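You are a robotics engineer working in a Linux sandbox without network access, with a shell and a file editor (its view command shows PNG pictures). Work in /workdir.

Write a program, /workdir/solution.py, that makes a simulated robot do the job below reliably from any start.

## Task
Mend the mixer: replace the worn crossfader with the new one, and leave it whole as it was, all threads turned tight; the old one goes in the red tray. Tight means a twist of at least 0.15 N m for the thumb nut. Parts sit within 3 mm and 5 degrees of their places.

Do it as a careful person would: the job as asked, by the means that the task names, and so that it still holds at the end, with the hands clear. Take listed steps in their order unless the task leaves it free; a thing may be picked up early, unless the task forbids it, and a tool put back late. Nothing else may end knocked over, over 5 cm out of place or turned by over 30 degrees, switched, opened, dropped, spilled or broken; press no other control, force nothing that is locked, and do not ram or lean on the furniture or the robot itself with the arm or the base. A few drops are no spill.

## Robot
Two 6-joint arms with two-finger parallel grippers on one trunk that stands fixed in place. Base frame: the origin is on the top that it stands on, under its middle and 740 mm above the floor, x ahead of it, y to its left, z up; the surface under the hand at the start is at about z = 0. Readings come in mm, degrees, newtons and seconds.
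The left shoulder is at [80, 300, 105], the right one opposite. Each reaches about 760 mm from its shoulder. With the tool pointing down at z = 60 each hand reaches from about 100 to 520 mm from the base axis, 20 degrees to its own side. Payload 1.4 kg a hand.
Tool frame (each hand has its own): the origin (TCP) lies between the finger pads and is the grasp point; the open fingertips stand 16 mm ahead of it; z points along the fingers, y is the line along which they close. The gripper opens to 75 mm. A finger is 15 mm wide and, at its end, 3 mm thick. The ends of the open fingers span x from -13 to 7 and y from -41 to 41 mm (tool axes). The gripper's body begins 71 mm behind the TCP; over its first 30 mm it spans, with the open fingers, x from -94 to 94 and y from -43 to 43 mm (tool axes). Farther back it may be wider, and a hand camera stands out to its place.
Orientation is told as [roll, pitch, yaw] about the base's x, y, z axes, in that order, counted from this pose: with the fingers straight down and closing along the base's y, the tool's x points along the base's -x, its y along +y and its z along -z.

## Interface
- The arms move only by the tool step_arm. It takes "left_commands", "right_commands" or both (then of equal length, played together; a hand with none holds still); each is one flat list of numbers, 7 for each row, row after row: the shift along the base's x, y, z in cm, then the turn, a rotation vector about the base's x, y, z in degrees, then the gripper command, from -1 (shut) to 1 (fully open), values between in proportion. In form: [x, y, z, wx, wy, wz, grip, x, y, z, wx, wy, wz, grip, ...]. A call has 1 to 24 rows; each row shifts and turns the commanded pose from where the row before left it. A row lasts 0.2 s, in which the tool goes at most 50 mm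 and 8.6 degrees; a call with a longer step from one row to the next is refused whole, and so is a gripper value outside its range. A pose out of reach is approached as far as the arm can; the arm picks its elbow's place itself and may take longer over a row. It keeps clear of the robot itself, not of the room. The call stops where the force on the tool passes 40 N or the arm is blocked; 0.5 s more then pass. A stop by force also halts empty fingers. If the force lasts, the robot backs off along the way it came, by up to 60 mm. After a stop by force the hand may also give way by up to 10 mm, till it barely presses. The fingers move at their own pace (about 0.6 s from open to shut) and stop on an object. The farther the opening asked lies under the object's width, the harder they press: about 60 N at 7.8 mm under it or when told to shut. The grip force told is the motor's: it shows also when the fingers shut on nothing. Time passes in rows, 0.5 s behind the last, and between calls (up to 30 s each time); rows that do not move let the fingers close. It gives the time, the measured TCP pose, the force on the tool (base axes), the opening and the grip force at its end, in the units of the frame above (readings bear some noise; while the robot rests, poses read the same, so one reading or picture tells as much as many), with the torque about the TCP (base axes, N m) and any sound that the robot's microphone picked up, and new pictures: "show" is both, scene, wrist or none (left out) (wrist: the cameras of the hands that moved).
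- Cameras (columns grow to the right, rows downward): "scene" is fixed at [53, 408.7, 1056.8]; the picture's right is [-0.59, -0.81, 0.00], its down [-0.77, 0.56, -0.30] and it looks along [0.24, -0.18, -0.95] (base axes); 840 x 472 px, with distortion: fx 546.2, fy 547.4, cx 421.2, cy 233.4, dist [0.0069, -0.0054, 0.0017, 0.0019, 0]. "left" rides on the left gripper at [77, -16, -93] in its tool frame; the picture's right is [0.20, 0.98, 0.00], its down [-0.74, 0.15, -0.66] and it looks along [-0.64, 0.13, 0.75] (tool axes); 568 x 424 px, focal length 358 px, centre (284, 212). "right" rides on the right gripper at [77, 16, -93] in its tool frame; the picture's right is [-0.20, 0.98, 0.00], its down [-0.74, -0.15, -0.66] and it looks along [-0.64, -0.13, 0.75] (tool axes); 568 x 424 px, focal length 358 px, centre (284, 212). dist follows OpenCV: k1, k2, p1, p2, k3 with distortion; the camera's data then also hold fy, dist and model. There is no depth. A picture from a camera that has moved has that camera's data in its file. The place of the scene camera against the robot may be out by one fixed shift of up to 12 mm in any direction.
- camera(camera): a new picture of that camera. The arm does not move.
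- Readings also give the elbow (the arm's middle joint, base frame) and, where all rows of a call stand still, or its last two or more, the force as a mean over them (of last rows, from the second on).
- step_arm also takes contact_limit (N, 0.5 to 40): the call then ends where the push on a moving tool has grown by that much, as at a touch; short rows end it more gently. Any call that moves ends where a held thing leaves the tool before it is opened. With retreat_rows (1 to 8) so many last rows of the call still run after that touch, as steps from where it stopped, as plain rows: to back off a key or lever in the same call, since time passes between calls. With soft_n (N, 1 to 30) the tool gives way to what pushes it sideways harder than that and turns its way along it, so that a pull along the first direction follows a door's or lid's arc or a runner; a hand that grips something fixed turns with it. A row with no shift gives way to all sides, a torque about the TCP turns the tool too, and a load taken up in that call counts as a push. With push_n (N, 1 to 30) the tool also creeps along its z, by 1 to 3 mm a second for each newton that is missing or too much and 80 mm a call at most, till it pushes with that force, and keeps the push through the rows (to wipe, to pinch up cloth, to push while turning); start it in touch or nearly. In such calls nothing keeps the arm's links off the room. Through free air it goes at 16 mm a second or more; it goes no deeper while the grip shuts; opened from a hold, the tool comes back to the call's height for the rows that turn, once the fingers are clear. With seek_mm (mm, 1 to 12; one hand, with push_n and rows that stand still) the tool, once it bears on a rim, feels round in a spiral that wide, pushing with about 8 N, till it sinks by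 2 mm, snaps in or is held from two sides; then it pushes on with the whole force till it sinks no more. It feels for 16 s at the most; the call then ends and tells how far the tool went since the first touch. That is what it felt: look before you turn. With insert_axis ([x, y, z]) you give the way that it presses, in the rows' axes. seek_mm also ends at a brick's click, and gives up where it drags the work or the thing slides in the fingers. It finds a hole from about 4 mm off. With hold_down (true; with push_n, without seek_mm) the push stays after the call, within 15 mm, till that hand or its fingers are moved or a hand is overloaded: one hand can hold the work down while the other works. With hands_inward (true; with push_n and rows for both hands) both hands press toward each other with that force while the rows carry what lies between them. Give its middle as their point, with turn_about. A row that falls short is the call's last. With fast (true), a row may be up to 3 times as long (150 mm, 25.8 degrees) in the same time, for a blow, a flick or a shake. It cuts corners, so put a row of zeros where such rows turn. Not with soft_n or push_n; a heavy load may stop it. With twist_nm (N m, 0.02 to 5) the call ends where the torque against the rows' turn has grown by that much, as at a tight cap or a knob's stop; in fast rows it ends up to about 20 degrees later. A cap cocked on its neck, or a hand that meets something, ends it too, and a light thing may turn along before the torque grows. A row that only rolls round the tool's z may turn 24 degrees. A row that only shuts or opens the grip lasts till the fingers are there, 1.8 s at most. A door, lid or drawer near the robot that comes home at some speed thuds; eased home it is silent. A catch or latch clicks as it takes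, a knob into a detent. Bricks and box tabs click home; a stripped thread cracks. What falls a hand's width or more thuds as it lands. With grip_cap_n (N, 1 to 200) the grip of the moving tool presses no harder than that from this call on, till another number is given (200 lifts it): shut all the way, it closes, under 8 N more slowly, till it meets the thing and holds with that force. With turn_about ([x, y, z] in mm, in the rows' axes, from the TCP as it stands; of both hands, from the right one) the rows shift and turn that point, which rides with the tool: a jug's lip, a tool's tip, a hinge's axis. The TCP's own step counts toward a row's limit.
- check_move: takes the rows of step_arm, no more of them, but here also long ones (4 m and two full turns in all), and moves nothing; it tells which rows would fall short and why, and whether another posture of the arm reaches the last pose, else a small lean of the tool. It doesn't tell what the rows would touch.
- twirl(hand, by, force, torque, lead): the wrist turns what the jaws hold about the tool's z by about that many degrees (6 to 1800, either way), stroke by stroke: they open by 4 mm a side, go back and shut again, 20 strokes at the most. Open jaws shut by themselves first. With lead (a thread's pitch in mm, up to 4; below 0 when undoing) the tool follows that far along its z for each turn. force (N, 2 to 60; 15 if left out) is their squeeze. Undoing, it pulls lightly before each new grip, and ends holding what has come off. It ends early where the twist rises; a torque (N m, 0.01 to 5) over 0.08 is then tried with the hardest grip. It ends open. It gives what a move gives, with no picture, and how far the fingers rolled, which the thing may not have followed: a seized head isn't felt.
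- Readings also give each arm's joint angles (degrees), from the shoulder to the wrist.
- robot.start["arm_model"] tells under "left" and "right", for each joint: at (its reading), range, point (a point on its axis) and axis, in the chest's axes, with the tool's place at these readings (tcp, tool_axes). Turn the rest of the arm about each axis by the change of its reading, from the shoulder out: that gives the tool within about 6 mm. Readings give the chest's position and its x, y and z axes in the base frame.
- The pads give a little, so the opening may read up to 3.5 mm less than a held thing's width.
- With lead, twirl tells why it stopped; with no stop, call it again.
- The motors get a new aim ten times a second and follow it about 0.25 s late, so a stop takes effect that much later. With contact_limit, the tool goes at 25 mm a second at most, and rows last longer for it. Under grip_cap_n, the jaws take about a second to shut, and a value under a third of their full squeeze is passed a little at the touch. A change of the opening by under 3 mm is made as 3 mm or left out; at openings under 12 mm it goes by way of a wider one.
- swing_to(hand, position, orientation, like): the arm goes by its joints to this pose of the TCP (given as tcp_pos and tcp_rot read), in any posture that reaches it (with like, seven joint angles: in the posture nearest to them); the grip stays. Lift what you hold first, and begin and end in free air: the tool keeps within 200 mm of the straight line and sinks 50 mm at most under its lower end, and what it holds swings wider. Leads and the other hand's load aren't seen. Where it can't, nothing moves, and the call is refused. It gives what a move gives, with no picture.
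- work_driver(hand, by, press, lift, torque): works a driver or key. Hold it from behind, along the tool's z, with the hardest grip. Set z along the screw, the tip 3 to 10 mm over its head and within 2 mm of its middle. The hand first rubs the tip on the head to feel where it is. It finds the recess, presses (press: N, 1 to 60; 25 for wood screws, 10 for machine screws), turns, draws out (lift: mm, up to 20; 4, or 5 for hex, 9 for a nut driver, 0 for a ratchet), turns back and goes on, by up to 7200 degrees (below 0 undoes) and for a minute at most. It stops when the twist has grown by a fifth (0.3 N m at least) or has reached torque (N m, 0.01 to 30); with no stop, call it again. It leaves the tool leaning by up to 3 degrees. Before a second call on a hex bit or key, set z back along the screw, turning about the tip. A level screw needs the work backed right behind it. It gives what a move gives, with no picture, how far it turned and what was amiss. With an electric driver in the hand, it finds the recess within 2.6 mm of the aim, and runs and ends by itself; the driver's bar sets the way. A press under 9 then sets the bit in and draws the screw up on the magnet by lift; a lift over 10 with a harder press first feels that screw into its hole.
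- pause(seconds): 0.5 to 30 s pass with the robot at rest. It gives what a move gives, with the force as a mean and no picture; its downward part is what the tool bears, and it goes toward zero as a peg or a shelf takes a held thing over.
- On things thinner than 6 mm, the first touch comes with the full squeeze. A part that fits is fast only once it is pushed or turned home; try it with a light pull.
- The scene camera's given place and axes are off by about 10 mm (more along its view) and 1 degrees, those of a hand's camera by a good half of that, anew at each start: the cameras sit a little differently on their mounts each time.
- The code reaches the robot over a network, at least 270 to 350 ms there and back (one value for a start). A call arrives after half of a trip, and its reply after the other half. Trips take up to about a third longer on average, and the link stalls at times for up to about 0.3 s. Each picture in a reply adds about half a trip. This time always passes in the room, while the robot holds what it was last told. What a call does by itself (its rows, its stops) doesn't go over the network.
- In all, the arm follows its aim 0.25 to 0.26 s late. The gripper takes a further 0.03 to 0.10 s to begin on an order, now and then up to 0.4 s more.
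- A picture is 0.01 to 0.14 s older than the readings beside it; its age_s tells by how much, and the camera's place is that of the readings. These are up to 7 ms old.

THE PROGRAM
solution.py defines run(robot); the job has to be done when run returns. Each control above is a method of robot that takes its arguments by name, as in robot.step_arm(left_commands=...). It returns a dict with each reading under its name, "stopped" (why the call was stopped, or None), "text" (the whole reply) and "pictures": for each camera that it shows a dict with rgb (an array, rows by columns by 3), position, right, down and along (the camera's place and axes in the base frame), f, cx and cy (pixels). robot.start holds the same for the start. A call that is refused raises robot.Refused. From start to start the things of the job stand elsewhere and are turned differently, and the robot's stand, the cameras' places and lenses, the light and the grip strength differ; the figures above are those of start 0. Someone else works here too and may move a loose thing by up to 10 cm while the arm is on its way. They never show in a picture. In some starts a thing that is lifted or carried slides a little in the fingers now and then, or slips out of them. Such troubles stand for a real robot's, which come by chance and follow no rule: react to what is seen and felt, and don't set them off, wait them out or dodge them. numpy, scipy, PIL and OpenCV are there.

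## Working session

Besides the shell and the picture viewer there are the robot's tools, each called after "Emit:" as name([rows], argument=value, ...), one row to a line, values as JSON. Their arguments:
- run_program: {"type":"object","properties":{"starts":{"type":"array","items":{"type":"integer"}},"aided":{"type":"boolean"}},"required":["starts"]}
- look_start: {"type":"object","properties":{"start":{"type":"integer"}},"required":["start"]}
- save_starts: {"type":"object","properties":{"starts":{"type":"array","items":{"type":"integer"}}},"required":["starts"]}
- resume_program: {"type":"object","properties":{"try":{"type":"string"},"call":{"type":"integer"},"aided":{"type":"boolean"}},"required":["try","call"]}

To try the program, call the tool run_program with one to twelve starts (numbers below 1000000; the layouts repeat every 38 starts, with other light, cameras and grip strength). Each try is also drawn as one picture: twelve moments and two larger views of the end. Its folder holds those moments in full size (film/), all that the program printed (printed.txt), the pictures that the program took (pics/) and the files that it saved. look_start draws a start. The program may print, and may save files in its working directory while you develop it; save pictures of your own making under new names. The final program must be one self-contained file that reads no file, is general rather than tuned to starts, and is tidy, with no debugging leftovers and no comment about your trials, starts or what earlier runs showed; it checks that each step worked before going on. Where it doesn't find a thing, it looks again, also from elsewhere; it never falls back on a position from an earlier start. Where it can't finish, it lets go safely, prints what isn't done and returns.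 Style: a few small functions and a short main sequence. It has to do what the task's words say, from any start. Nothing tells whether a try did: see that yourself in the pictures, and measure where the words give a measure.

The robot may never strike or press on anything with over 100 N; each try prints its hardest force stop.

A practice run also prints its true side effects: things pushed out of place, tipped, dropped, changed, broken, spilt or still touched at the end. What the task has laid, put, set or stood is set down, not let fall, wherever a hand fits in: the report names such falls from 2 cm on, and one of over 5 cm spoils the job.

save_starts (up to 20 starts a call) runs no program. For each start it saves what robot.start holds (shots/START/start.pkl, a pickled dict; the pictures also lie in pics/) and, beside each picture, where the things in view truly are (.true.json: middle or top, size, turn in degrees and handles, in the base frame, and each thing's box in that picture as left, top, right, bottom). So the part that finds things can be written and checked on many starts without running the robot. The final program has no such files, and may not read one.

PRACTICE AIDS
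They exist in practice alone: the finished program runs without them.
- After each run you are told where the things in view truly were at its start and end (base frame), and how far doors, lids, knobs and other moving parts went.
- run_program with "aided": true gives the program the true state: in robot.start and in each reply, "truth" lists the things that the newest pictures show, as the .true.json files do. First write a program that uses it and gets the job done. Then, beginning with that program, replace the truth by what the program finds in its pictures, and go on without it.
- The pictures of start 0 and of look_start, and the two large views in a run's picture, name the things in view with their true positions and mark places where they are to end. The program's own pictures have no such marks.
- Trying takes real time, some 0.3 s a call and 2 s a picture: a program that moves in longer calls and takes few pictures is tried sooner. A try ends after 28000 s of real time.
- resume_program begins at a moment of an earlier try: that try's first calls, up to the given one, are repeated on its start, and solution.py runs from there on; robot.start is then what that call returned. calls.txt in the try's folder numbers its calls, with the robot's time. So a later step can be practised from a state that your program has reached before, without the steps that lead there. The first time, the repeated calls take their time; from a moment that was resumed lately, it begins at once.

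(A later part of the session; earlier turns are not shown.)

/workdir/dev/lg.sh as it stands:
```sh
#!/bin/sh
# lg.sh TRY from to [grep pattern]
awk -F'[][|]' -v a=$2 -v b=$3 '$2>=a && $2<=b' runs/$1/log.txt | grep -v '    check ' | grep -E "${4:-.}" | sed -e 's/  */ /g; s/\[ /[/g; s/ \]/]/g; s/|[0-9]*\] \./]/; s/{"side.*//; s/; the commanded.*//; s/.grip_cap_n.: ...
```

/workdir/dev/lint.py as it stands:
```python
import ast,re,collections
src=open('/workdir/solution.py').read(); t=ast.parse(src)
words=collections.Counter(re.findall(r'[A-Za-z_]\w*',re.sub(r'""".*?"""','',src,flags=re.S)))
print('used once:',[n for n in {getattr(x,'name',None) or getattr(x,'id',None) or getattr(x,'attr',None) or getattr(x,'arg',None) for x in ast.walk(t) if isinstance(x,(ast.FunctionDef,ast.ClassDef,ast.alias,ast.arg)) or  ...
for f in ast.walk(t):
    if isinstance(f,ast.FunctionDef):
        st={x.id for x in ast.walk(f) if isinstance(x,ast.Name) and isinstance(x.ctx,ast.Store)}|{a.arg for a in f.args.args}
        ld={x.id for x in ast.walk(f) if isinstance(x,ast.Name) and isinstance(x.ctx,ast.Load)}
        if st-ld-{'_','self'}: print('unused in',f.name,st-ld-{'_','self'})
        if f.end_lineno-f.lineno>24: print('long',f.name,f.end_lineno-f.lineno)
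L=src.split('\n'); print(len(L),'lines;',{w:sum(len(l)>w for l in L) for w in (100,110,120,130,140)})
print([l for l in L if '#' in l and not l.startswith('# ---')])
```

```bash
cd /workdir && cat src/80_main.py && wc -l src/*.py && python3 dev/lint.py | tail
```

```text
# ---------------------------------------------------------------- the job

def discover(robot, arms, views, thing):
    """Finds a thing in the views so far, or else in more of them."""
    for swings in ((), (60, 20, 0), (100, -20, 0)):
        if swings:
            views += [view for arm in arms for view in arm.scan(swings)] + [scene_view(robot)]
        thing.place = find(views, thing)
        if thing.place is not None:
            return thing
    raise Trouble(f"the {thing.name} is not to be seen")


def scene_view(robot):
    view = View(robot.camera(camera="scene")["pictures"]["scene"])
    return view.balanced(colour_gains([view]))


def survey(robot):
    """Looks round with all cameras; gives the hand that is to work, the tray and the new crossfader."""
    arms, views = [Arm(robot, "left"), Arm(robot, "right")], [scene_view(robot)]
    for arm in arms:
        own = [arm.view(), *arm.scan((0, 80, 40))]
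        arm.calibrate(own)
        views += own
    views.append(scene_view(robot))
    mixer = discover(robot, arms, views, Mixer())
    plate = apply(mixer.place, (0, -90, 0))
    arm, idle = sorted(arms, key=lambda arm: arm.bearing(plate)[1])
    views += idle.scan([0]) + arm.scan(range(155, -120, -20))
    views.append(scene_view(robot))
    tray = discover(robot, arms, views, red_tray())
    fader = discover(robot, arms, views, crossfader("new crossfader", BLUE, BLUE))
    things = [mixer, tray, fader]
    hand, helper = (Hand(a, Bench(views, things, robot_parts(a, b)), mixer) for a, b in ((arm, idle), (idle, arm)))
    hand.helper, helper.helper = helper, hand
    swing, radius = arm.bearing(plate)
    hand.travel(arm.lookout(swing, np.clip(radius - 90, 120, 290)))
    hand.locate(mixer)
    return hand, tray, fader


def in_tray(part, tray):
    corners = apply(part.place, part.points) * (1, 1, 0) + (0, 0, tray.middle[2])
    return not (part.lost or part.askew) and tray.distance(corners).max() < 0


def scrap(hand, fader, tray):
    """Pulls the worn crossfader out and sets it down along the middle of the tray."""
    places = np.array([pose(x, 0, 4, yaw=yaw) for x in (-15, 0, 15) for yaw in range(0, 360, 15)])
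    bonus = 10 * np.abs(places[:, 0, 0]) - 0.3 * np.abs(places[:, 0, 3])
    if fader in hand.mixer.parts:
        pull_out(hand, fader, Site(places, bonus, tray))
    elif not in_tray(fader, tray):
        site = Site(places @ fader.rest, bonus, tray)
        hand.pick_up(fader, site)
        hand.set_down(site)
    if not in_tray(fader, tray):
        raise Trouble(f"the {fader.name} is not in the tray")


def steps_of_job(mixer, tray, new_fader):
    return [(stand_up, new_fader),
            *((pull_off, part) for part in mixer.caps),
            *((unscrew, part) for part in mixer.nuts),
            (lift_off, mixer.plate),
            (scrap, mixer.fader, tray),
            (press_on, new_fader),
            (lay_on, mixer.plate),
            *((screw_on, part) for part in mixer.nuts),
            *((press_on, part) for part in mixer.caps)]


def describe(step, part, *_):
    return f"{step.__name__.replace('_', ' ')} the {part.name}"


def works(action, *arguments):
    """Runs an action, and tells what went wrong if it did not work."""
    try:
        action(*arguments)
    except Trouble as trouble:
        print(f"Trouble: {trouble}.")
        return False
    return True


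def attempt(hand, step, part, *more):
    """Tries a step a few times, with the hands freed after each try that fails."""
    for count in range(12):
        if works(step, hand, part, *more):
            return True
        part.lost |= count > 0 and part.small and part in hand.bench.things
        worker = max(hand, hand.helper, key=lambda one: one.arm.reply["time"])
        worker.distrust(part)
        if not any(works(worker.recover, part) for _ in range(3)):
            return False
    return False


def work_through(hand, steps):
    """Does the steps in their order, and gives those that are not done.

    Once the worn crossfader is off the mixer, the mixer is put together even if the tray was missed.
    """
    worn, missed = hand.mixer.fader, []
    for count, step in enumerate(steps):
        if not attempt(hand, *step):
            if step[0] is not scrap or worn not in hand.bench.things or hand.bench.under(worn) is hand.mixer:
                return missed + steps[count:]
            missed.append(step)
    return missed


def run(robot):
    try:
        hand, tray, new_fader = survey(robot)
    except Trouble as trouble:
        return print(f"Nothing is done: {trouble}.")
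    undone = work_through(hand, steps_of_job(hand.mixer, tray, new_fader))
    works(hand.rest)
    works(hand.helper.rest)
    print(f"Not done: {', '.join(describe(*step) for step in undone)}." if undone else "The mixer is mended.")
    75 src/10_geometry.py
   141 src/20_shapes.py
   306 src/30_vision.py
   181 src/40_arm.py
   347 src/50_things.py
    93 src/55_bench.py
   505 src/60_hand.py
   295 src/70_job.py
   125 src/80_main.py
  2068 total
used once: ['pickle', 'numpy', 'json', 'os', 'traceback', '__getattr__', '__add__']
long render 26
unused in patch {'rest'}
2190 lines; {100: 226, 110: 105, 120: 22, 130: 20, 140: 16}
[]
```

```bash
cd /workdir && W=170 sh dev/lg.sh 055_start525 484 500 | head -40; sed -n 1,200p src/60_hand.py
```

```text
[484] l 19 d [-0.3 -0.6 -1.4] [-4.2 2.3 134.8] -> [338.4 128.9 85.6] [-0.3 -1.4 -7.5] gap 22.3 F [1.6 -0.6 -0.1] Tz -0.03 {cap200} 
[485] l 19 d [0.3 0.6 1.8] [4.2 -2.3 -134.8] -> [338.8 129.6 87.1] [1.4 0.6 -141.4] gap 41.2 F [-1.2 -0.4 0.1] Tz 0.05 
[486] l 19 d [-0.3 -0.6 -1.4] [-4.2 2.3 134.8] -> [339.1 129.1 85.2] [-0.5 -1.8 -7.5] gap 22.7 F [3.6 -0.8 0.9] Tz -0.03 {cap200} 
[487] l 19 d [0.3 0.6 1.8] [4.2 -2.3 -134.8] -> [339.6 128.9 88.3] [1.5 0.5 -141.2] gap 41.8 F [1.6 -1.2 -0.2] Tz 0.02 
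[488] l 19 d [-0.3 -0.6 -1.4] [-4.2 2.3 134.8] -> [338.7 129. 85.8] [-0.6 -1.6 -7.6] gap 22.3 F [2.4 -0.4 0.9] Tz -0.07 {cap200} 
[489] l 19 d [0.3 0.6 1.8] [4.2 -2.3 -134.8] -> [339.6 128.9 88.6] [1.5 0.6 -141.4] gap 41.4 F [1.5 0.1 1.6] Tz 0.08 
[490] l 19 d [-0.3 -0.6 -1.6] [-4.2 2.3 134.8] -> [338.7 129.1 87.1] [-0.7 -1.6 -7.5] gap 22.7 F [0.1 -0.1 -0.2] Tz -0.05 {cap200} 
[491] l 3 d [0. 0. 14.] [0. 0. 0.] -> [338.2 129.5 98.7] [-0.6 -1.5 -7.2] gap 22.7 F [-2.1 1.6 -2.] Tz 0.03 
[492|756] plan left nut w23.4 lean0 to [-160. 220. 0.] roll -21->-21
[494] l 24 d [-273.3 25.8 50.7] [1.5 1. -80.2] -> [66.1 152. 153.4] [-0.1 -0.8 -86.6] gap 22.7 F [1. -0.6 -0.4] Tz -0.03 
[495] l 24 d [-226.4 65.5 -77.4] [-0.3 -1.3 -47.] -> [-75.1 240.3 152.1] [0.2 -0.4 -155.1] gap 0.0 F [2.2 -0.7 -1.4] Tz -0.01 HEARD thud STOP stopped in row 15 (left hand
[495|766] PRINT Trouble: stopped in row 15 (left hand): the held thing left the tool
[496] l 1 d [0.3 0.4 0.2] [0. 0. 0.] -> [-75.2 240.1 152.] [0.2 -0.5 -155.] gap 0.0 F [-0.6 -0.1 0.3] Tz 0.0 
[498] l 1 d [0. 0. 0.] [0. 0. 0.] -> [-75.2 240.3 152.] [0.2 -0.5 -155.] gap 41.6 F [-0.1 0.1 -0.6] Tz 0.0 
[499] l 2 d [0. 0. 5.] [0. 0. 0.] -> [-74.3 240.5 156.1] [0.2 -0.4 -155.1] gap 41.6 F [0.9 -0.3 -1.2] Tz -0.04 PIC 
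[499|771] find left nut LOST 1 None


# ---------------------------------------------------------------- taking and setting down

HOVER = 60
FIRM, CLOSE, NEAR, ROUGH = ((3, 3, 0.2, 0.4), 8), ((3, 3, 1, 1.5), 8), ((5, 4, 2, 4), 20), ((15, 10, 3, 4), 44)


def hand_points(gap):
    """Points on the outside of the hand and wrist, in the tool's frame; the first four are its tips."""
    tips, roots = [(x, gap / 2 + 3, 16) for x in (-6.5, 6.8)], [(x, gap / 2 + 25, -66) for x in (-78, 6.8)]
    body = [(side * x, y, -71) for side in (-1, 1) for x, y in ((94, 14), (94, 43), (63, 43), (32, 43))]
    wrist = [(100, 35, -115), (-85, 35, -170), (0, 35, -170), (-44, 35, -250)]
    side = np.r_[np.linspace(tips, roots, 5).reshape(-1, 3), body, wrist]
    return np.stack([side, side * (1, -1, 1)], 1).reshape(-1, 3)


class Hand:
    """Plans grips and routes for one arm, measures things with its camera and knows what it holds."""

    def __init__(self, arm, bench, mixer):
        self.arm, self.bench, self.mixer = arm, bench, mixer
        self.held = self.grip = self.as_taken = self.in_hand = self.helper = None
        self.barred, self.shunned, self.vain_looks, self.doubts = [], [], 0, 0

    def place_of(self, thing):
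        if thing is self.held:
            return self.arm.tool @ self.in_hand
        return self.mixer.place @ pose(z=thing.raised) @ thing.seat if thing in self.mixer.parts else thing.place

    def seats(self, thing):
        return Site(np.array([thing.seat @ pose(yaw=turn) for turn in thing.turns]), 0, self.mixer)

    def spots(self, thing, rest=UPRIGHT, skipped=None):
        """The places on the mat for a thing; those in the room that the face plate will need count less."""
        plate = self.mixer.plate
        site = self.bench.spots(thing, rest, self.arm.base, apply(self.mixer.place, (0, -75, 0)), skipped)
        kept = thing is not plate and plate in self.mixer.parts and self.best(plate, self.spots(plate, skipped=thing))
        if kept:
            off_plate = outside(apply(site.places, thing.points), kept[1], plate.size).min(-1)
            site.bonus[:] -= np.interp(off_plate, (15, 25, 50), (120, 40, 0))
        return site

    def site_of(self, thing):
        if thing in self.mixer.parts:
            return Site(thing.seat[None], 0, self.mixer)
        host = self.bench.under(thing)
        place = inv(host.place) @ thing.place if host else thing.place if thing.askew else thing.levelled
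        return Site(place[None], 0, host)

    def tools(self, site, grip):
        """The hand's poses for a grip at a site's places; for a nut on its stud, all through a stroke."""
        turns = np.linspace(0, -grip.stroke, 4) if site.host is self.mixer and grip.stroke else [0]
        places = site.host.levelled @ site.places if site.host else site.places
        return np.array([places @ pose(yaw=turn) @ grip.pose for turn in turns])

    def reach(self, tools, site):
        """How well the arm reaches the poses of a grip, and rises from them; -inf where it can't."""
        slack = [self.arm.slack(pose(z=lift) @ tools) for lift in (0, 20, 45, 75)]
        spare = np.min([*slack[0], *slack[1], slack[2][0] + 4 if site.host else slack[1][0]], 0) - 2
        usable = (spare > 0) & (tools[0, :, 2, 2] < -0.66) & (self.arm.off_mast(tools[0]) > 60)
        for barred in self.barred:
            apart = apply(tools[[0, -1]], np.eye(3) * 100) - apply(barred, np.eye(3) * 100)
            usable &= norm(apart, axis=-1).max((0, 2)) > 15
        scores = np.interp(spare, (0, 5, 25), (0, 15, 18)) + np.clip(slack[2][0], -6, 0) + np.clip(slack[3][0], -3, 3)
        return np.where(usable, scores, -np.inf)

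    def clearance(self, thing, site, grip, tools):
        """How well the open hand keeps off all else at the poses of a grip; -inf where it may touch."""
        bench, points = self.bench, apply(tools, hand_points(grip.opening))
        body_room = bench.room(points[..., 16:, :], [thing])
        comfort = np.minimum(bench.comfort(points, [thing, site.host]), 2 * body_room - 8)
        comfort = np.where(points[..., 4:, 2].min(-1) < 6, -1, comfort + 3 * (grip.play < Grip.play))
        crowding = np.interp(bench.room(points, bench.things), (0, 70), (25, 0))
        if not site.host:
            crowding += np.interp(bench.least(bench.open, points), (-80, -20, 50), (70, 25, 0))
        return np.where(comfort > 0, comfort - crowding, -np.inf).min(0)

    def rate(self, thing, site, grip):
        """How well the hand can hold a thing with this grip at a site's places; -inf where it can't."""
        tools = self.tools(site, grip)
        scores = self.reach(tools, site) + site.bonus - 0.25 * grip.lean
        usable = scores > -np.inf
        scores[usable] += self.clearance(thing, site, grip, tools[:, usable])
        scores -= 8 * sum(norm(tools[0, :, :2, 3] - point, axis=-1) < 70 for point in self.shunned)
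        if site.host is self.mixer:
            in_sight = apply(tools, [(-130, 0, 0)])[..., 0, :2]
            scores -= 0.06 * norm(in_sight - self.mixer.place[:2, 3], axis=-1).mean(0)
        return scores

    def cramping(self, thing, grip):
        """What it costs that the mixer hides a loose small part, or that its fittings are near the fingers."""
        place = inv(self.mixer.place) @ thing.place
        place[2, 3] += 61 * (self.bench.under(thing) is self.mixer) - apply(place, thing.points)[:, 2].min()
        sight = np.linspace(apply(place, thing.points).mean(0), (place @ grip.pose @ self.arm.mount)[:3, 3], 30)
        points = apply(place @ grip.pose, hand_points(grip.opening))
        room = self.mixer.off_fittings(np.linspace(points[:4], points[4:8], 5))
        hidden = outside(sight, UPRIGHT, (220, 300, 60)).min() < 0
        return np.inf if hidden or room < 1 else np.interp(room, (1, 8), (15, 0))

    def ease(self, thing, grip):
        """How well the hand can take a thing from where it is."""
        score = self.rate(thing, self.site_of(thing), grip)[0] - grip.cost
        if score > -np.inf and thing.small and thing in self.bench.things:
            score -= self.cramping(thing, grip)
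        return score

    def before(self, thing, site, later):
        """A site whose places also count by how well the thing can go on from them to a later one."""
        site, later = site.thinned(3000), later.thinned(1500)
        bonus = np.full(len(site.places), -np.inf)
        ways = thing.grips_at(site.places[0]) if len(bonus) else ()
        for grip in (grip for grip in ways if grip.lean < 40 and grip.cost < 25):
            onward = self.rate(thing, later, grip).max(initial=-np.inf)
            if onward > -np.inf:
                bonus = np.maximum(bonus, onward + self.rate(thing, site, grip))
        return Site(site.places[bonus > -np.inf], bonus[bonus > -np.inf], None)

    def best(self, thing, site):
        """The grip and the place of a site that suit each other best, or None."""
        if thing is self.held:
            ways = [(0, self.grip)]
        else:
            ways = [(self.ease(thing, grip), grip) for grip in site.grips or thing.grips_at(self.place_of(thing))]
        best, limit = (-np.inf, None), 46 + np.max(site.bonus, initial=-99)
        for score, grip in sorted(ways, key=lambda way: -way[0]):
            if score + limit - 0.25 * grip.lean > best[0] + 1 and len(site.places):
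                scores = score + self.rate(thing, site, grip)
                best = max(best, (scores.max(), (grip, site.places[scores.argmax()])), key=lambda option: option[0])
        return best[1]

    def gets_to(self, thing, site, grip):
        """Whether the arm gets to a grip at a site, and a broad thing with it; the grip is barred there if not."""
        tools, load = self.tools(site, grip)[:, 0], apply(inv(grip.pose), thing.points)
        passes = thing is not self.mixer.plate or self.ways(self.place_of(thing) @ grip.pose, tools[0], load)
        if passes and self.route(self.above(tools[0], HOVER), tools):
            return True
        self.barred.append(tools[[0, -1], None])
        return False

    def choose(self, thing, site):
        """The best grip and place that the arm gets to, or None."""
        for _ in range(50):
            choice = self.best(thing, site)
            if choice is None:
                return None
            grip, goal = choice[0], Site(choice[1][None], 0, site.host)
            stops = [goal] if thing is self.held else [self.site_of(thing), goal]
            if all(self.gets_to(thing, stop, grip) for stop in stops):
                return choice
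        return None

    def plan(self, thing, site):
        choice = self.choose(thing, site)
        if choice is None:
            raise Trouble(f"there is no way to move the {thing.name}")
        return choice

    def above(self, tool, height):
        """The pose that far over another, or as far over it as the arm reaches."""
        options = [pose(z=lift) @ tool for lift in np.arange(height, 0, -5)]
        return next((option for option in options if self.arm.slack(option) > 2), tool)

    def climb(self, tool, points, height):
        """Two poses that lift the points over a height: straight up, then by the shoulder."""
        top = high = self.above(tool, height - apply(tool, points)[:, 2].min())
        for lift in range(2, 30, 2):
            if apply(high, points)[:, 2].min() < height - 2:
                high = self.arm.tool_at(self.arm.posture(top) - (0, lift, 0, 0, 0, 0))
        return [top, high]

    def safety(self, path, points, load):
        """How well the points of the hand and its load keep clear on a path; -inf if the load knocks on the robot."""
        arm, bench, swept = self.arm, self.bench, apply(path, points)
        off_arm = norm(apply(inv(arm.base) @ path, load)[..., :2], axis=-1).min(-1) - 60
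        off_robot = np.minimum(off_arm, bench.room(apply(path, load), bench.things))
        if off_robot.min() <= min(8, *off_robot[[0, -1]] - 3):
            return -np.inf
        known = 10 + 0.25 * bench.least(bench.open, swept)
        comfort = np.min([bench.comfort(swept), known, off_arm, arm.off_mast(path) - 105], 0)
        return comfort.min() + comfort.mean() + 0.5 * comfort.clip(max=0).sum()

    def ways(self, start, goal, load):
        """Ways between two poses over everything on the bench, the best first.

        They swing round the arm's foot at some radius. A broad load may be rolled, and swung past the ends.
        """
        arm, ways, points = self.arm, [], np.r_[hand_points(self.arm.opening), load]
        rolls, overruns = ((0, 20, -20, 40, -40), (0, 15)) if np.ptp(load, axis=0).max() > 100 else ([0], [0])
        swings = arm.posture([start, goal])[:, 0]
        for height in (108, 145):
            first, last = self.climb(start, points, height), self.climb(goal, points, height)[::-1]
            for radius, roll, overrun in [(None, 0, 0), *product((120, 145, 175, 230), rolls, overruns)]:
                ends = swings + overrun * np.sign(swings - swings.mean())
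                stops = first + [arm.lookout(swing, radius) @ pose(yaw=roll) for swing in ends if radius] + last
                path = np.array([stops[0]] + [step for a, b in zip(stops, stops[1:]) for step in arm.swept(a, b)])
                ways.append((self.safety(path, points, load) - 0.1 * len(path), [*path, goal]))
        return [path for score, path in sorted(ways, key=lambda way: -way[0]) if score > -np.inf]

    def route(self, goal, onward=()):
```

```bash
cd /workdir && sed -n 200,505p src/60_hand.py
```

```text
    def route(self, goal, onward=()):
        """The best way to a pose that the robot's body allows, or None."""
        load = apply(self.in_hand, self.held.points) if self.held else np.zeros((1, 3))
        paths = self.ways(self.arm.tool, goal, load)[:12]
        return next((path for path in paths if self.arm.reaches(path, onward)), None)

    def get_free(self):
        """Takes a joint off its end, and the hand so far off the robot's body that it can rise."""
        arm = self.arm
        arm.free_joints()
        options, points = [arm.tool], hand_points(arm.opening)
        for across in (30, 60, 90):
            ring = [pose(*shift) @ arm.tool for shift in circle(0, 0, 8, across, 8)]
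            options += sorted(ring, key=lambda tool: -self.bench.room(apply(tool, points)))
        free = (tool for tool in options if arm.slack(tool) > 0 and arm.reaches([tool], [self.above(tool, 100)]))
        goal = next(free, options[0])
        if goal is not options[0]:
            arm.follow([goal], pace=8)

    def travel(self, goal):
        """Goes to a pose, and ends with a picture; where the arm falls short, it plans anew from there."""
        for tries_left in (2, 1, 0):
            path = self.route(goal)
            if path is None:
                raise Trouble("the robot's body is in the way")
            try:
                return self.arm.follow(path, look=True, settle=True)
            except Trouble:
                if self.arm.hitch is not FELL_SHORT or not tries_left:
                    raise
                self.get_free()

    @property
    def resting(self):
        return not self.held and norm(self.arm.tool - self.arm.lookout(0)) < 15

    def rest(self):
        if not self.resting:
            self.travel(self.arm.lookout(0))

    def surroundings(self, skipped, sought=False):
        """The shapes and places of the things around a thing; what it lies on only hides it while it is sought."""
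        host = skipped in self.bench.things and not sought and self.bench.under(skipped)
        things = [thing for thing in [*self.bench.things, self.held] if thing not in (None, skipped, host)]
        floor = [(host.floor, pose(z=skipped.level) @ host.levelled)] if host and host.floor else []
        return [(thing.shape, self.place_of(thing)) for thing in things] + floor

    def track(self, thing, scope=CLOSE, least=0.2):
        """Measures a loose thing, or the mixer at a part's seat, near where it was; a small one keeps its level."""
        subject, centre = (thing, UPRIGHT) if thing in self.bench.things else (self.mixer, thing.seat)
        doubt = np.multiply(scope[0], (1, 0.03 if subject.small else 1, 1, 1))
        view, others = self.arm.view(), self.surroundings(subject)
        place, score = measure(view, subject, subject.place, doubt, others, scope[1], centre)
        if score > least:
            subject.place = place
        return score > least

    def may_lie(self, thing, place):
        """Whether a thing can be at a place. A small part is not mistaken for another one, or for a rib or a knob."""
        points, others = apply(place, thing.points), [other for other in self.bench.things if other is not thing]
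        moved = np.inf if thing.lost else norm((place - thing.place)[:2, 3])
        if thing.small:
            x, y, z = apply(inv(self.mixer.place), points.mean(0))
            twins = [self.place_of(other) for other in others + self.mixer.parts if other.small]
            if any(norm((place - twin)[:2, 3]) < (14 if thing.lost else min(moved, 38)) for twin in twins):
                return False
            if abs(x) < 110 and abs(y) < 150:
                return 50 < z < 88 and (thing.lost or moved < 15)
        on_mat = abs(points[:, 2].min()) < 30 and self.bench.least(self.bench.mat, points[:, None]).max() > 0
        return moved < 25 + thing.size.max() or on_mat or any(other.distance(points).min() < 10 for other in others)

    def proof_needed(self, thing, place):
        """The score that a sighting needs. A lost part has to show clearly at first, most of all on the mixer."""
        if not self.may_lie(thing, place):
            return np.inf
        if not (thing.lost and thing.small) or norm(apply(place, thing.points).mean(0) - thing.middle) < 15:
            return 0.2
        looks, scores = ((12, 24), (0.45, 0.27)) if place[2, 3] > 40 else ((0, 5), (0.36, 0.22))
        return np.interp(self.vain_looks, looks, scores)

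    def refresh(self, view):
        """Measures anew all that shows in a view, so that none of it is taken for a lost part."""
        for thing in self.bench.things:
            if not thing.lost and view.inside(view.pixels(apply(thing.place, thing.points))).any():
                place, score = home_in(view, thing, thing.place, self.surroundings(thing))
                thing.place = place if score else thing.place

    def locate(self, thing, from_here=True):
        """Finds a loose thing again, from here or else from elsewhere."""
        old = thing.place
        for count, view in enumerate(self.views_of(old[:3, 3], from_here)):
            thing.lost |= count > 2 and thing.seat is not None
            if thing.lost and thing.small:
                self.refresh(view)
            place = find([view], thing, self.surroundings(thing, thing.lost), partial(self.proof_needed, thing))
            if place is not None:
                turns = thing.turns if abs(place[2, 2]) > 0.9 else [0]
                alike = [place @ pose(yaw=turn) for turn in turns]
                thing.place = min(alike, key=lambda new: norm(new[:3, :3] - old[:3, :3]))
                return
            self.vain_looks += 1
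        raise Trouble(f"the {thing.name} is not to be seen")

    def views_of(self, point, from_here):
        """Views from here, from around a point, and then from all round the arm's foot."""
        if from_here:
            yield self.arm.view()
        self.arm.opening = self.arm.opening if self.held else 75
        swing, radius = self.arm.bearing(point)
        shifts = (110, 0), (170, 60), (170, -60), (50, 70), (50, -70)
        around = [(np.degrees(aside / radius), radius - nearer) for nearer, aside in shifts]
        for turn, reach in [*around, *product((30, 65, 100, -30, -65, -100), (120, 270))]:
            lookout = self.arm.lookout(swing + turn, np.clip(reach, 120, 290))
            clear = self.bench.least(self.bench.open, apply(lookout, hand_points(75))) > 0
            path = (clear or reach <= 120 or (turn, reach) in around) and self.route(lookout)
            if path:
                self.arm.follow(path, look=True, settle=True)
                yield self.arm.view()

    def inspect(self):
        """Measures how the held thing sits in the fingers, whose shadow hides what is printed on it."""
        view, shape = self.arm.view(), (self.held.body or self.held.shape).at(self.as_taken)
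        others = view.hand + self.surroundings(self.held)
        for search, least in ((0, 0.4), (30, 0.5)):
            place, quality = fit(view, shape, self.arm.tool, self.held.slip, others, search, 100)
            if quality > least:
                self.in_hand = inv(self.arm.tool) @ place @ self.as_taken
                return

    def deepen(self, depth):
        """Takes note that the held thing hangs that much lower than it seemed to, on the same line of sight."""
        sight = self.in_hand[:3, 3] - self.arm.mount[:3, 3]
        self.as_taken = self.in_hand = pose(*sight * depth / -(self.arm.tool[2, :3] @ sight)) @ self.in_hand

    def confirm(self, thing):
        """Measures a loose thing or a part's seat anew; tells whether it is about where it was.

        Where a corner of the mixer shows too little, the whole is sought from farther off; then less will do.
        """
        subject = thing if thing in self.bench.things else self.mixer
        old, tool = subject.place, self.arm.tool
        if subject is not self.mixer:
            self.locate(subject)
        elif self.track(thing, ROUGH, max(0.32 - 0.06 * self.doubts, 0.2)):
            self.doubts = 0
        else:
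            self.doubts += 1
            self.locate(subject, from_here=False)
        change = step_between(old, subject.place)
        return norm(change[:2]) < 20 and norm(change[3:]) < 15 and norm(self.arm.tool - tool) < 2

    def hover(self, thing, tool, height=HOVER):
        """Brings the hand over a pose on a thing; tells whether the thing is about where it was."""
        self.travel(self.above(self.place_of(thing) @ tool, height))
        return self.confirm(thing)

    def reaches_for(self, thing, site):
        """Brings the open hand over a thing that is to go to a site; tells whether the grip suits it as it lies.

        From each posture a thing shows a little elsewhere, so the grip is kept through a small shift.
        """
        self.grip, old = self.plan(thing, site)[0], self.place_of(thing)
        self.arm.opening = self.grip.opening
        if not self.hover(thing, self.grip.pose):
            change = step_between(old, self.place_of(thing))
            slight = norm(change[:2]) < 40 and norm(change[3:]) < 15 and self.ease(thing, self.grip) > -np.inf
            if not (slight and self.hover(thing, self.grip.pose)):
                return False
        if thing.lost:
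            return self.ease(thing, self.grip) > -np.inf
        return self.arm.slack(pose(z=20) @ self.place_of(thing) @ self.grip.pose) > -1

    def approach(self, thing, site):
        if not any(self.reaches_for(thing, site) for _ in range(4)):
            raise Trouble(f"the {thing.name} is never where it was")
        return self.grip

    def feel_level(self, thing, grip):
        """Touches the mat on both sides of a small thing, to learn how far from the camera it was seen.

        The hand is never quite level, so one finger touches a little early.
        """
        sight = apply(thing.place, (0, 0, 10)) - (self.arm.tool @ self.arm.mount)[:3, 3]
        self.arm.follow([pose(z=18) @ thing.place @ grip], settle=True, pace=12)
        if not self.push(-5, 70, lambda lag: lag > 8):
            raise Trouble(f"there is nothing under the {thing.name}")
        level = apply(self.arm.tool, hand_points(self.arm.opening)[:4])[:, 2].min() - 1.3
        thing.place = pose(*sight * (level - thing.level) / sight[2]) @ thing.place
        self.arm.relax(-6)

    def close_in(self, thing, grip, height=25):
        """Brings the open fingers around a thing, from a height, till they get no closer."""
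        misses = [np.inf]
        for back in (height, 0, 0, 0, 0):
            self.arm.follow([self.place_of(thing) @ grip @ pose(z=-back)], look=True, settle=True, pace=12)
            if not self.track(thing, NEAR if back else CLOSE):
                raise Trouble(f"the {thing.name} is not where it was")
            miss = step_between(self.arm.tool, self.place_of(thing) @ grip)
            misses.append(norm(miss[:3]))
            if misses[-1] > back + 14:
                raise Trouble(f"the hand is held up on its way to the {thing.name}")
            if (misses[-1] < 1.3 and norm(miss[3:]) < 2) or (len(misses) > 3 and 0.8 * misses[-2] < misses[-1] < 4):
                break
        if min(misses[-2:]) > 4:
            raise Trouble(f"the fingers do not get around the {thing.name}")

    def shut(self, thing, grip):
        """Shuts the fingers, which square the thing up and centre it between them."""
        offset = to_twist(inv(self.arm.tool) @ self.place_of(thing) @ grip.pose)
        self.grip, self.as_taken = grip, to_pose(offset * (1, 0, 1, 0, 1, 0)) @ inv(grip.pose)
        self.arm.set_opening(0, grip_cap_n=200)
        if not self.grips_it():
            raise Trouble(f"the fingers missed the {thing.name}")

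    def grips_it(self):
        gap = self.arm.read("finger_gap")
        return self.arm.opening == 0 and gap > 4 and abs(gap - self.grip.width) < self.grip.leeway

    def hold(self, thing):
        (self.mixer.parts if thing in self.mixer.parts else self.bench.things).remove(thing)
        self.held, self.in_hand, thing.lost, self.vain_looks = thing, self.as_taken, False, 0

    def pick_up(self, thing, site):
        self.take(thing, self.approach(thing, site))

    def take(self, thing, grip):
        if thing.small:
            self.feel_level(thing, grip.pose)
        self.close_in(thing, grip.pose, 8 if thing.small else 25)
        self.shut(thing, grip)
        self.hold(thing)
        self.arm.follow([self.above(self.arm.tool, 45 + thing.sag)], pace=10)

    def push(self, step, most, done):
        """Moves the aim up or down in steps, with the hand kept straight, till done(lag); tells if so."""
        arm, start = self.arm, self.arm.tool
        for aim in np.arange(step, np.sign(step) * (most + 1), step):
            ran = arm.play([np.r_[0, 0, step, np.clip(0.8 * step_between(arm.tool, start)[3:], -1, 1)]])
            if done(0 if arm.hitch is FELL_SHORT else abs(aim - (arm.tool[2, 3] - start[2, 3]))):
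                return True
            if not ran:
                raise Trouble(arm.hitch)
        return False

    def let_go(self, seated=False):
        """Opens the fingers, rises and takes a picture."""
        if self.held:
            self.held.place = self.place_of(self.held)
            (self.mixer.parts if seated else self.bench.things).append(self.held)
            self.held = None
        if self.arm.opening == 0:
            self.arm.set_opening(max(self.grip.width, self.arm.read("finger_gap")) + self.grip.play)
        self.arm.follow([self.above(self.arm.tool, 50)], look=True, pace=12)

    def carry(self, site):
        """Brings the held thing over the best of a site's places, and gives that place."""
        for _ in range(4):
            place, old = self.plan(self.held, site)[1], site.frame
            self.travel(self.above(old @ place @ inv(self.in_hand), 50))
            self.inspect()
            target = self.held if site.host is self.mixer else site.host
            if target in (None, self.mixer.plate) or self.confirm(target):
                return place
        raise Trouble(f"the {site.host.name} is never where it was")

    def lower(self):
        """Lets the held thing down till something bears it, lets go, and looks how it lies."""
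        thing = self.held
        if not self.push(-5, 160, lambda lag: lag > 8 + thing.sag):
            raise Trouble(f"there is nothing under the {thing.name}")
        self.arm.relax(3 + thing.sag)
        self.let_go()
        thing.place = pose(z=thing.level) @ thing.levelled
        self.locate(thing)

    def set_down(self, site):
        place = self.carry(site)
        self.arm.follow([self.above(site.frame @ place @ inv(self.in_hand), 18 + self.held.sag)], settle=True, pace=12)
        self.lower()

    def put_aside(self):
        """Sets the held thing down on the mat, or right here if the arm gets to no free place."""
        self.held.place = self.place_of(self.held)
        site = self.spots(self.held, self.held.rest)
        if self.choose(self.held, site):
            return self.set_down(site)
        self.lower()

    def distrust(self, thing):
        """Makes the last grip dearer, and those that close along the same line, and the place of the hand."""
        self.shunned.append(self.arm.tool[:2, 3])
        for grip in [*thing.grips, *thing.side_grips, *thing.rescue_grips] if self.grip else ():
            grip.cost += 3 * (grip is self.grip) + 3 * (abs(grip.pose[:3, 1] @ self.grip.pose[:3, 1]) > 0.9)

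    def recover(self, thing):
        """Gets clear after a step went wrong; puts down what the fingers hold, or else looks for the thing."""
        self.arm.relax()
        self.get_free()
        if self.held and self.grips_it():
            self.arm.follow([self.above(self.arm.tool, 30)], pace=8)
            return self.put_aside()
        fell = thing is self.held
        thing.lost |= fell
        self.let_go()
        if thing in self.bench.things:
            self.locate(thing, from_here=fell)
```

```bash
cd /workdir && cat src/70_job.py
```

```text
# ---------------------------------------------------------------- the steps of the job

THREAD, PITCH, CLEAR = 6.2, 1, 4


def face_handily(hand, thing, tipped):
    """Of the like poses of a thing that is upside down, takes the one from which it is tipped best."""
    site, turns = hand.site_of(thing), np.array([pose(yaw=turn) for turn in thing.turns])
    site = site._replace(places=site.places @ turns)
    ways = [grip for grip in thing.side_grips if (tipped @ grip.pose)[2, 2] < -0.66]
    thing.place = thing.place @ turns[np.max([hand.rate(thing, site, grip) for grip in ways], 0).argmax()]


def ways_to_stand(hand, thing):
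    """Pairs of a hand and a site: to roll a part one face on toward upright, or else to lay it handier for that."""
    rest, roll = thing.rest, 0 if stands(thing.place) else thing.short
    goal = hand.spots(thing, rolled(thing.size, roll, on_end(thing.place)))
    goal = goal if thing.small else hand.before(thing, goal, hand.seats(thing))
    if thing.place[2, 2] < -0.9:
        side, tipped = rolled(thing.size, 90), rolled(thing.size, 90 + thing.short)
        lying = hand.before(thing, hand.spots(thing, side), goal)
        goal = lying._replace(places=lying.places @ inv(side) @ tipped)
        face_handily(hand, thing, tipped)
    yield hand, goal
    handy = hand.before(thing, hand.spots(thing, rest), goal)
    yield from ((hand, handy), (hand.helper, goal), (hand.helper, handy))
    yield hand.helper, hand.helper.spots(thing, rest)
    for worker in (hand, hand.helper) if thing.small else ():
        yield worker, worker.spots(thing, rest).thinned(3000)._replace(grips=thing.rescue_grips)


def way_to_stand(hand, thing, eager):
    """The first way that gives an easy grip; an eager hand takes any grip."""
    best, enough = (-np.inf, None), -np.inf if eager else 12
    for rank, (worker, site) in enumerate(ways_to_stand(hand, thing)):
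        if worker.best(thing, site):
            worker.helper.rest()
            choice = worker.choose(thing, site)
            score = min(worker.ease(thing, choice[0]), 15) - 3 * rank if choice else -np.inf
            best = max(best, (score, (worker, site)), key=lambda way: way[0])
        if best[0] > enough - 3 * rank:
            break
    if best[1] is None:
        raise Trouble(f"there is no way to move the {thing.name}")
    return best[1]


def stand_up(hand, part):
    """Sees to it that a loose part stands on the mat, where the hand can take it to its seat."""
    moved = False
    for _ in range(10):
        if stands(part.place) and not (part.askew or hand.bench.under(part)):
            hand.helper.rest()
            if hand.choose(part, hand.seats(part)):
                return
            for one in (hand, hand.helper):
                one.shunned += [part.place[:2, 3]] * 3
        worker, site = way_to_stand(hand, part, eager=moved)
        worker.helper.rest()
        if worker.reaches_for(part, site):
            worker.take(part, worker.grip)
            worker.set_down(site)
            moved = True
    raise Trouble(f"the {part.name} does not stand")


def pull_out(hand, part, site):
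    """Pulls a cap or the crossfader out of its seat and sets it down."""
    grip = hand.approach(part, site)
    hand.close_in(part, grip.pose)
    hand.shut(part, grip)
    start = hand.arm.tool[2, 3]
    if not (hand.push(8, 88, lambda lag: hand.arm.tool[2, 3] > start + 12) and hand.grips_it()):
        raise Trouble(f"the {part.name} does not come off")
    hand.hold(part)
    hand.set_down(site)


def pull_off(hand, part):
    if part in hand.mixer.parts:
        pull_out(hand, part, hand.spots(part))
    stand_up(hand, part)


def stroke(start, end, lead=0):
    """The steps of the screw motion from one pose to another, with a rise along the thread added."""
    share = expm(logm(end @ inv(start)).real / 18)
    path = [pose(z=lead * k / 18) @ np.linalg.matrix_power(share, k) @ start for k in range(19)]
    return steps_along(path)


def stroke_ends(hand, nut, grip):
    """Finds the aims for the clockwise and the other end of a stroke, and leaves the hand at the first."""
    far = pose(yaw=-grip.stroke) @ grip.pose
    hand.close_in(nut, grip.pose)
    near, hand.as_taken = hand.arm.aim, inv(grip.pose)
    if not any(hand.hover(nut, far, 30) for _ in range(3)):
        raise Trouble("the mixer is never where it was")
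    hand.close_in(nut, far, 15)
    return hand.arm.aim, near


def unscrew(hand, nut):
    arm, site = hand.arm, hand.spots(nut)
    if nut in hand.mixer.parts:
        grip = hand.approach(nut, site)
        start, end = stroke_ends(hand, nut, grip)
        for count in range(1, 14 * 360 // grip.stroke):
            arm.opening, lead = 0, min(PITCH * grip.stroke / 360, THREAD - nut.raised)
            arm.run([STILL] + stroke(start, end, lead), grip_cap_n=200)
            nut.raised += lead
            if not hand.grips_it():
                raise Trouble(f"the fingers lost the {nut.name}")
            if nut.raised > THREAD - 0.01 and count % 2:
                if arm.rise(14) > 8:
                    break
                arm.rise(-14)
            arm.opening = grip.opening
            arm.run([STILL] + stroke(end, start))
        else:
            raise Trouble(f"the {nut.name} does not come off")
        hand.hold(nut)
        hand.set_down(site)
    stand_up(hand, nut)


def lift_off(hand, plate):
    site = hand.spots(plate)
    if plate in hand.mixer.parts:
        hand.pick_up(plate, site)
        hand.set_down(site)
    stand_up(hand, plate)


def misfit(hand, part, seat):
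    """How far each of a part's points is from where it belongs."""
    return apply(inv(hand.mixer.place @ seat) @ hand.place_of(part), part.points) - part.points


def align(hand, seat, heights):
    """Holds a part right over a seat, unless it already rests on something."""
    part, too_high = hand.held, 0
    for height in heights:
        hand.arm.follow([hand.mixer.place @ seat @ pose(z=height) @ inv(hand.in_hand)], look=True, settle=True, pace=12)
        hand.track(part, *((FIRM, 0.45) if part is hand.mixer.plate else ()))
        hand.inspect()
        miss = misfit(hand, part, seat) - (0, 0, part.entry)
        too_high += miss[:, 2].min() > 1.5
        if (np.abs(miss[:, :2]).max() < 0.6 and np.abs(miss[:, 2]).max() < 2) or too_high > 1:
            return


def spiral(offset):
    """Steps that circle out to an offset and back in; offset gives the pose for a share of the way out."""
    return steps_along([pose(yaw=45 * k) @ offset(np.sin(np.pi * k / 20)) @ pose(yaw=-45 * k) for k in range(21)])


def sinks(hand, seat, depth):
    """Lets the held part down, circling where it would first catch; tells whether it went in.

    The height at which a small part is caught tells better than a picture how low it hangs.
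    """
    arm, part = hand.arm, hand.held
    arm.rise(-8, pace=2)
    arm.run(spiral(lambda share: pose(3.5 * share)))
    arm.rise(4 - depth - part.sag, pace=3)
    left = misfit(hand, part, seat)
    x, y, height = left.mean(0)
    if height < part.entry - depth + 5 and np.ptp(left[:, 2]) < 10 and np.hypot(x, y) < 8:
        return True
    if part.small:
        hand.deepen(np.clip(height - (part.entry - CLEAR), -2, 5))
    arm.rise(4 + depth + part.sag)
    return False


def lower_into_seat(hand, part, depth):
    """Takes a part and lets it down onto its seat, trying a little aside where it catches."""
    site = hand.seats(part)
    hand.pick_up(part, site)
    seat = hand.carry(site)
    align(hand, seat, [part.entry + 15])
    ahead = heading(inv(hand.mixer.place @ seat) @ hand.arm.tool)
    for aside, turn in [(0, 0)] * 2 + [(2.2, turn) for turn in (0, 180, 60, 240, 120, 300)] + [(4, 0), (4, 180)]:
        align(hand, seat @ pose(*apply(pose(yaw=ahead + turn), (aside, 0, 0))), [part.entry] * 4)
        if sinks(hand, seat, depth):
            return
    raise Trouble(f"the {part.name} does not go onto its seat")


def clicks(hand, most, give):
    """Pushes the gripped part down, and rocks it under the push if need be; tells whether it is home after that."""
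    arm, floor = hand.arm, hand.arm.tool[2, 3] - give
    hand.push(-5, most, lambda lag: arm.clicked or arm.tool[2, 3] < floor or arm.read("ft_force")[2] > 30)
    straight = arm.aim
    for step in spiral(lambda share: pose(pitch=4 * share)):
        if not arm.clicked:
            arm.run([step])
    arm.run([step_between(arm.aim, straight)])
    arm.relax(3)
    return arm.clicked


def press_on(hand, part):
    """Presses a part home, after a new grip has let it settle straight."""
    arm = hand.arm
    stand_up(hand, part)
    arm.sounds = ""
    lower_into_seat(hand, part, part.entry - 1)
    for most, give in ((55, 5), (80, 9), (80, 9)):
        arm.relax(3)
        arm.set_opening(hand.grip.width + 8)
        arm.set_opening(0)
        if clicks(hand, most, give):
            return hand.let_go(seated=True)
    raise Trouble(f"the {part.name} does not click home")


def lay_on(hand, plate):
    """The plate hides its seat, so the empty hand measures the seat first, from where it will hold the plate."""
    stand_up(hand, plate)
    grip = hand.plan(plate, hand.seats(plate))[0]
    hand.arm.opening, grip.cost = grip.opening, grip.cost - 6
    if not any(hand.hover(hand.mixer, plate.seat @ grip.pose) for _ in range(3)):
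        raise Trouble("the mixer is never where it was")
    for _ in range(2):
        over_seat = hand.mixer.place @ plate.seat @ pose(z=plate.entry)
        hand.arm.follow([over_seat @ grip.pose], look=True, settle=True, pace=12)
        hand.track(hand.mixer, NEAR)
    lower_into_seat(hand, plate, plate.entry)
    hand.arm.relax(5)
    hand.let_go()
    if not hand.track(plate, ROUGH) or misfit(hand, plate, plate.seat)[:, 2].max() > 5:
        raise Trouble(f"the {plate.name} does not lie flat")
    hand.bench.things.remove(plate)
    hand.mixer.parts.append(plate)


def tighten(hand, idle):
    """Turns the gripped nut on in small steps; tells whether the twist rose well over 0.15 N m."""
    arm, credit = hand.arm, 0
    centre = (arm.tool @ inv(hand.grip.pose))[:3, 3]
    for _ in range(12):
        step = step_between(arm.tool, pose(*centre, yaw=-3) @ pose(*-centre) @ arm.tool)
        arm.run([step, STILL, STILL])
        credit += max(arm.read("torque")[2] - idle - 0.15, 0)
        if credit > 0.25:
            arm.run([-step])
            return True
    return False


def run_down(hand, nut, grip, idle):
    """Turns a nut on with a light grip till it meets resistance; idle gathers the twists read before that."""
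    arm, (end, start) = hand.arm, stroke_ends(hand, nut, grip)
    while nut.raised > -3:
        arm.run([STILL] + stroke(end, start))
        arm.opening, lead, before = 0, np.clip(nut.raised, 0, PITCH * grip.stroke / 360), arm.tool
        ran = arm.play([STILL] + stroke(start, end, -lead) + [STILL] * 2, grip_cap_n=25, twist_nm=0.2)
        nut.raised += PITCH * heading(arm.tool @ inv(before)) / 360
        if arm.read("finger_gap") < grip.width - 6:
            hand.hold(nut)
            raise Trouble(f"the {nut.name} is not on its stud")
        if not ran or arm.read("torque")[2] > np.median(idle) + 0.15:
            return True
        idle.append(arm.read("torque")[2])
        arm.opening = grip.opening
    return False


def screw_on(hand, nut):
    """Sets a nut on its stud and turns it tight; one that binds early or never does is taken off again."""
    if nut not in hand.mixer.parts:
        stand_up(hand, nut)
        lower_into_seat(hand, nut, nut.entry - THREAD)
        nut.raised = THREAD
        hand.let_go(seated=True)
    idle = [0.05]
    for _ in range(4):
        grip = hand.approach(nut, hand.seats(nut))
        if not run_down(hand, nut, grip, idle):
            break
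        hand.shut(nut, grip)
        tight = tighten(hand, np.median(idle))
        hand.let_go()
        if tight and nut.raised < 2:
            nut.raised = 0
            return
        if tight:
            break
    nut.raised = np.clip(nut.raised, 0, THREAD)
    unscrew(hand, nut)
    raise Trouble(f"the {nut.name} does not get tight")
```

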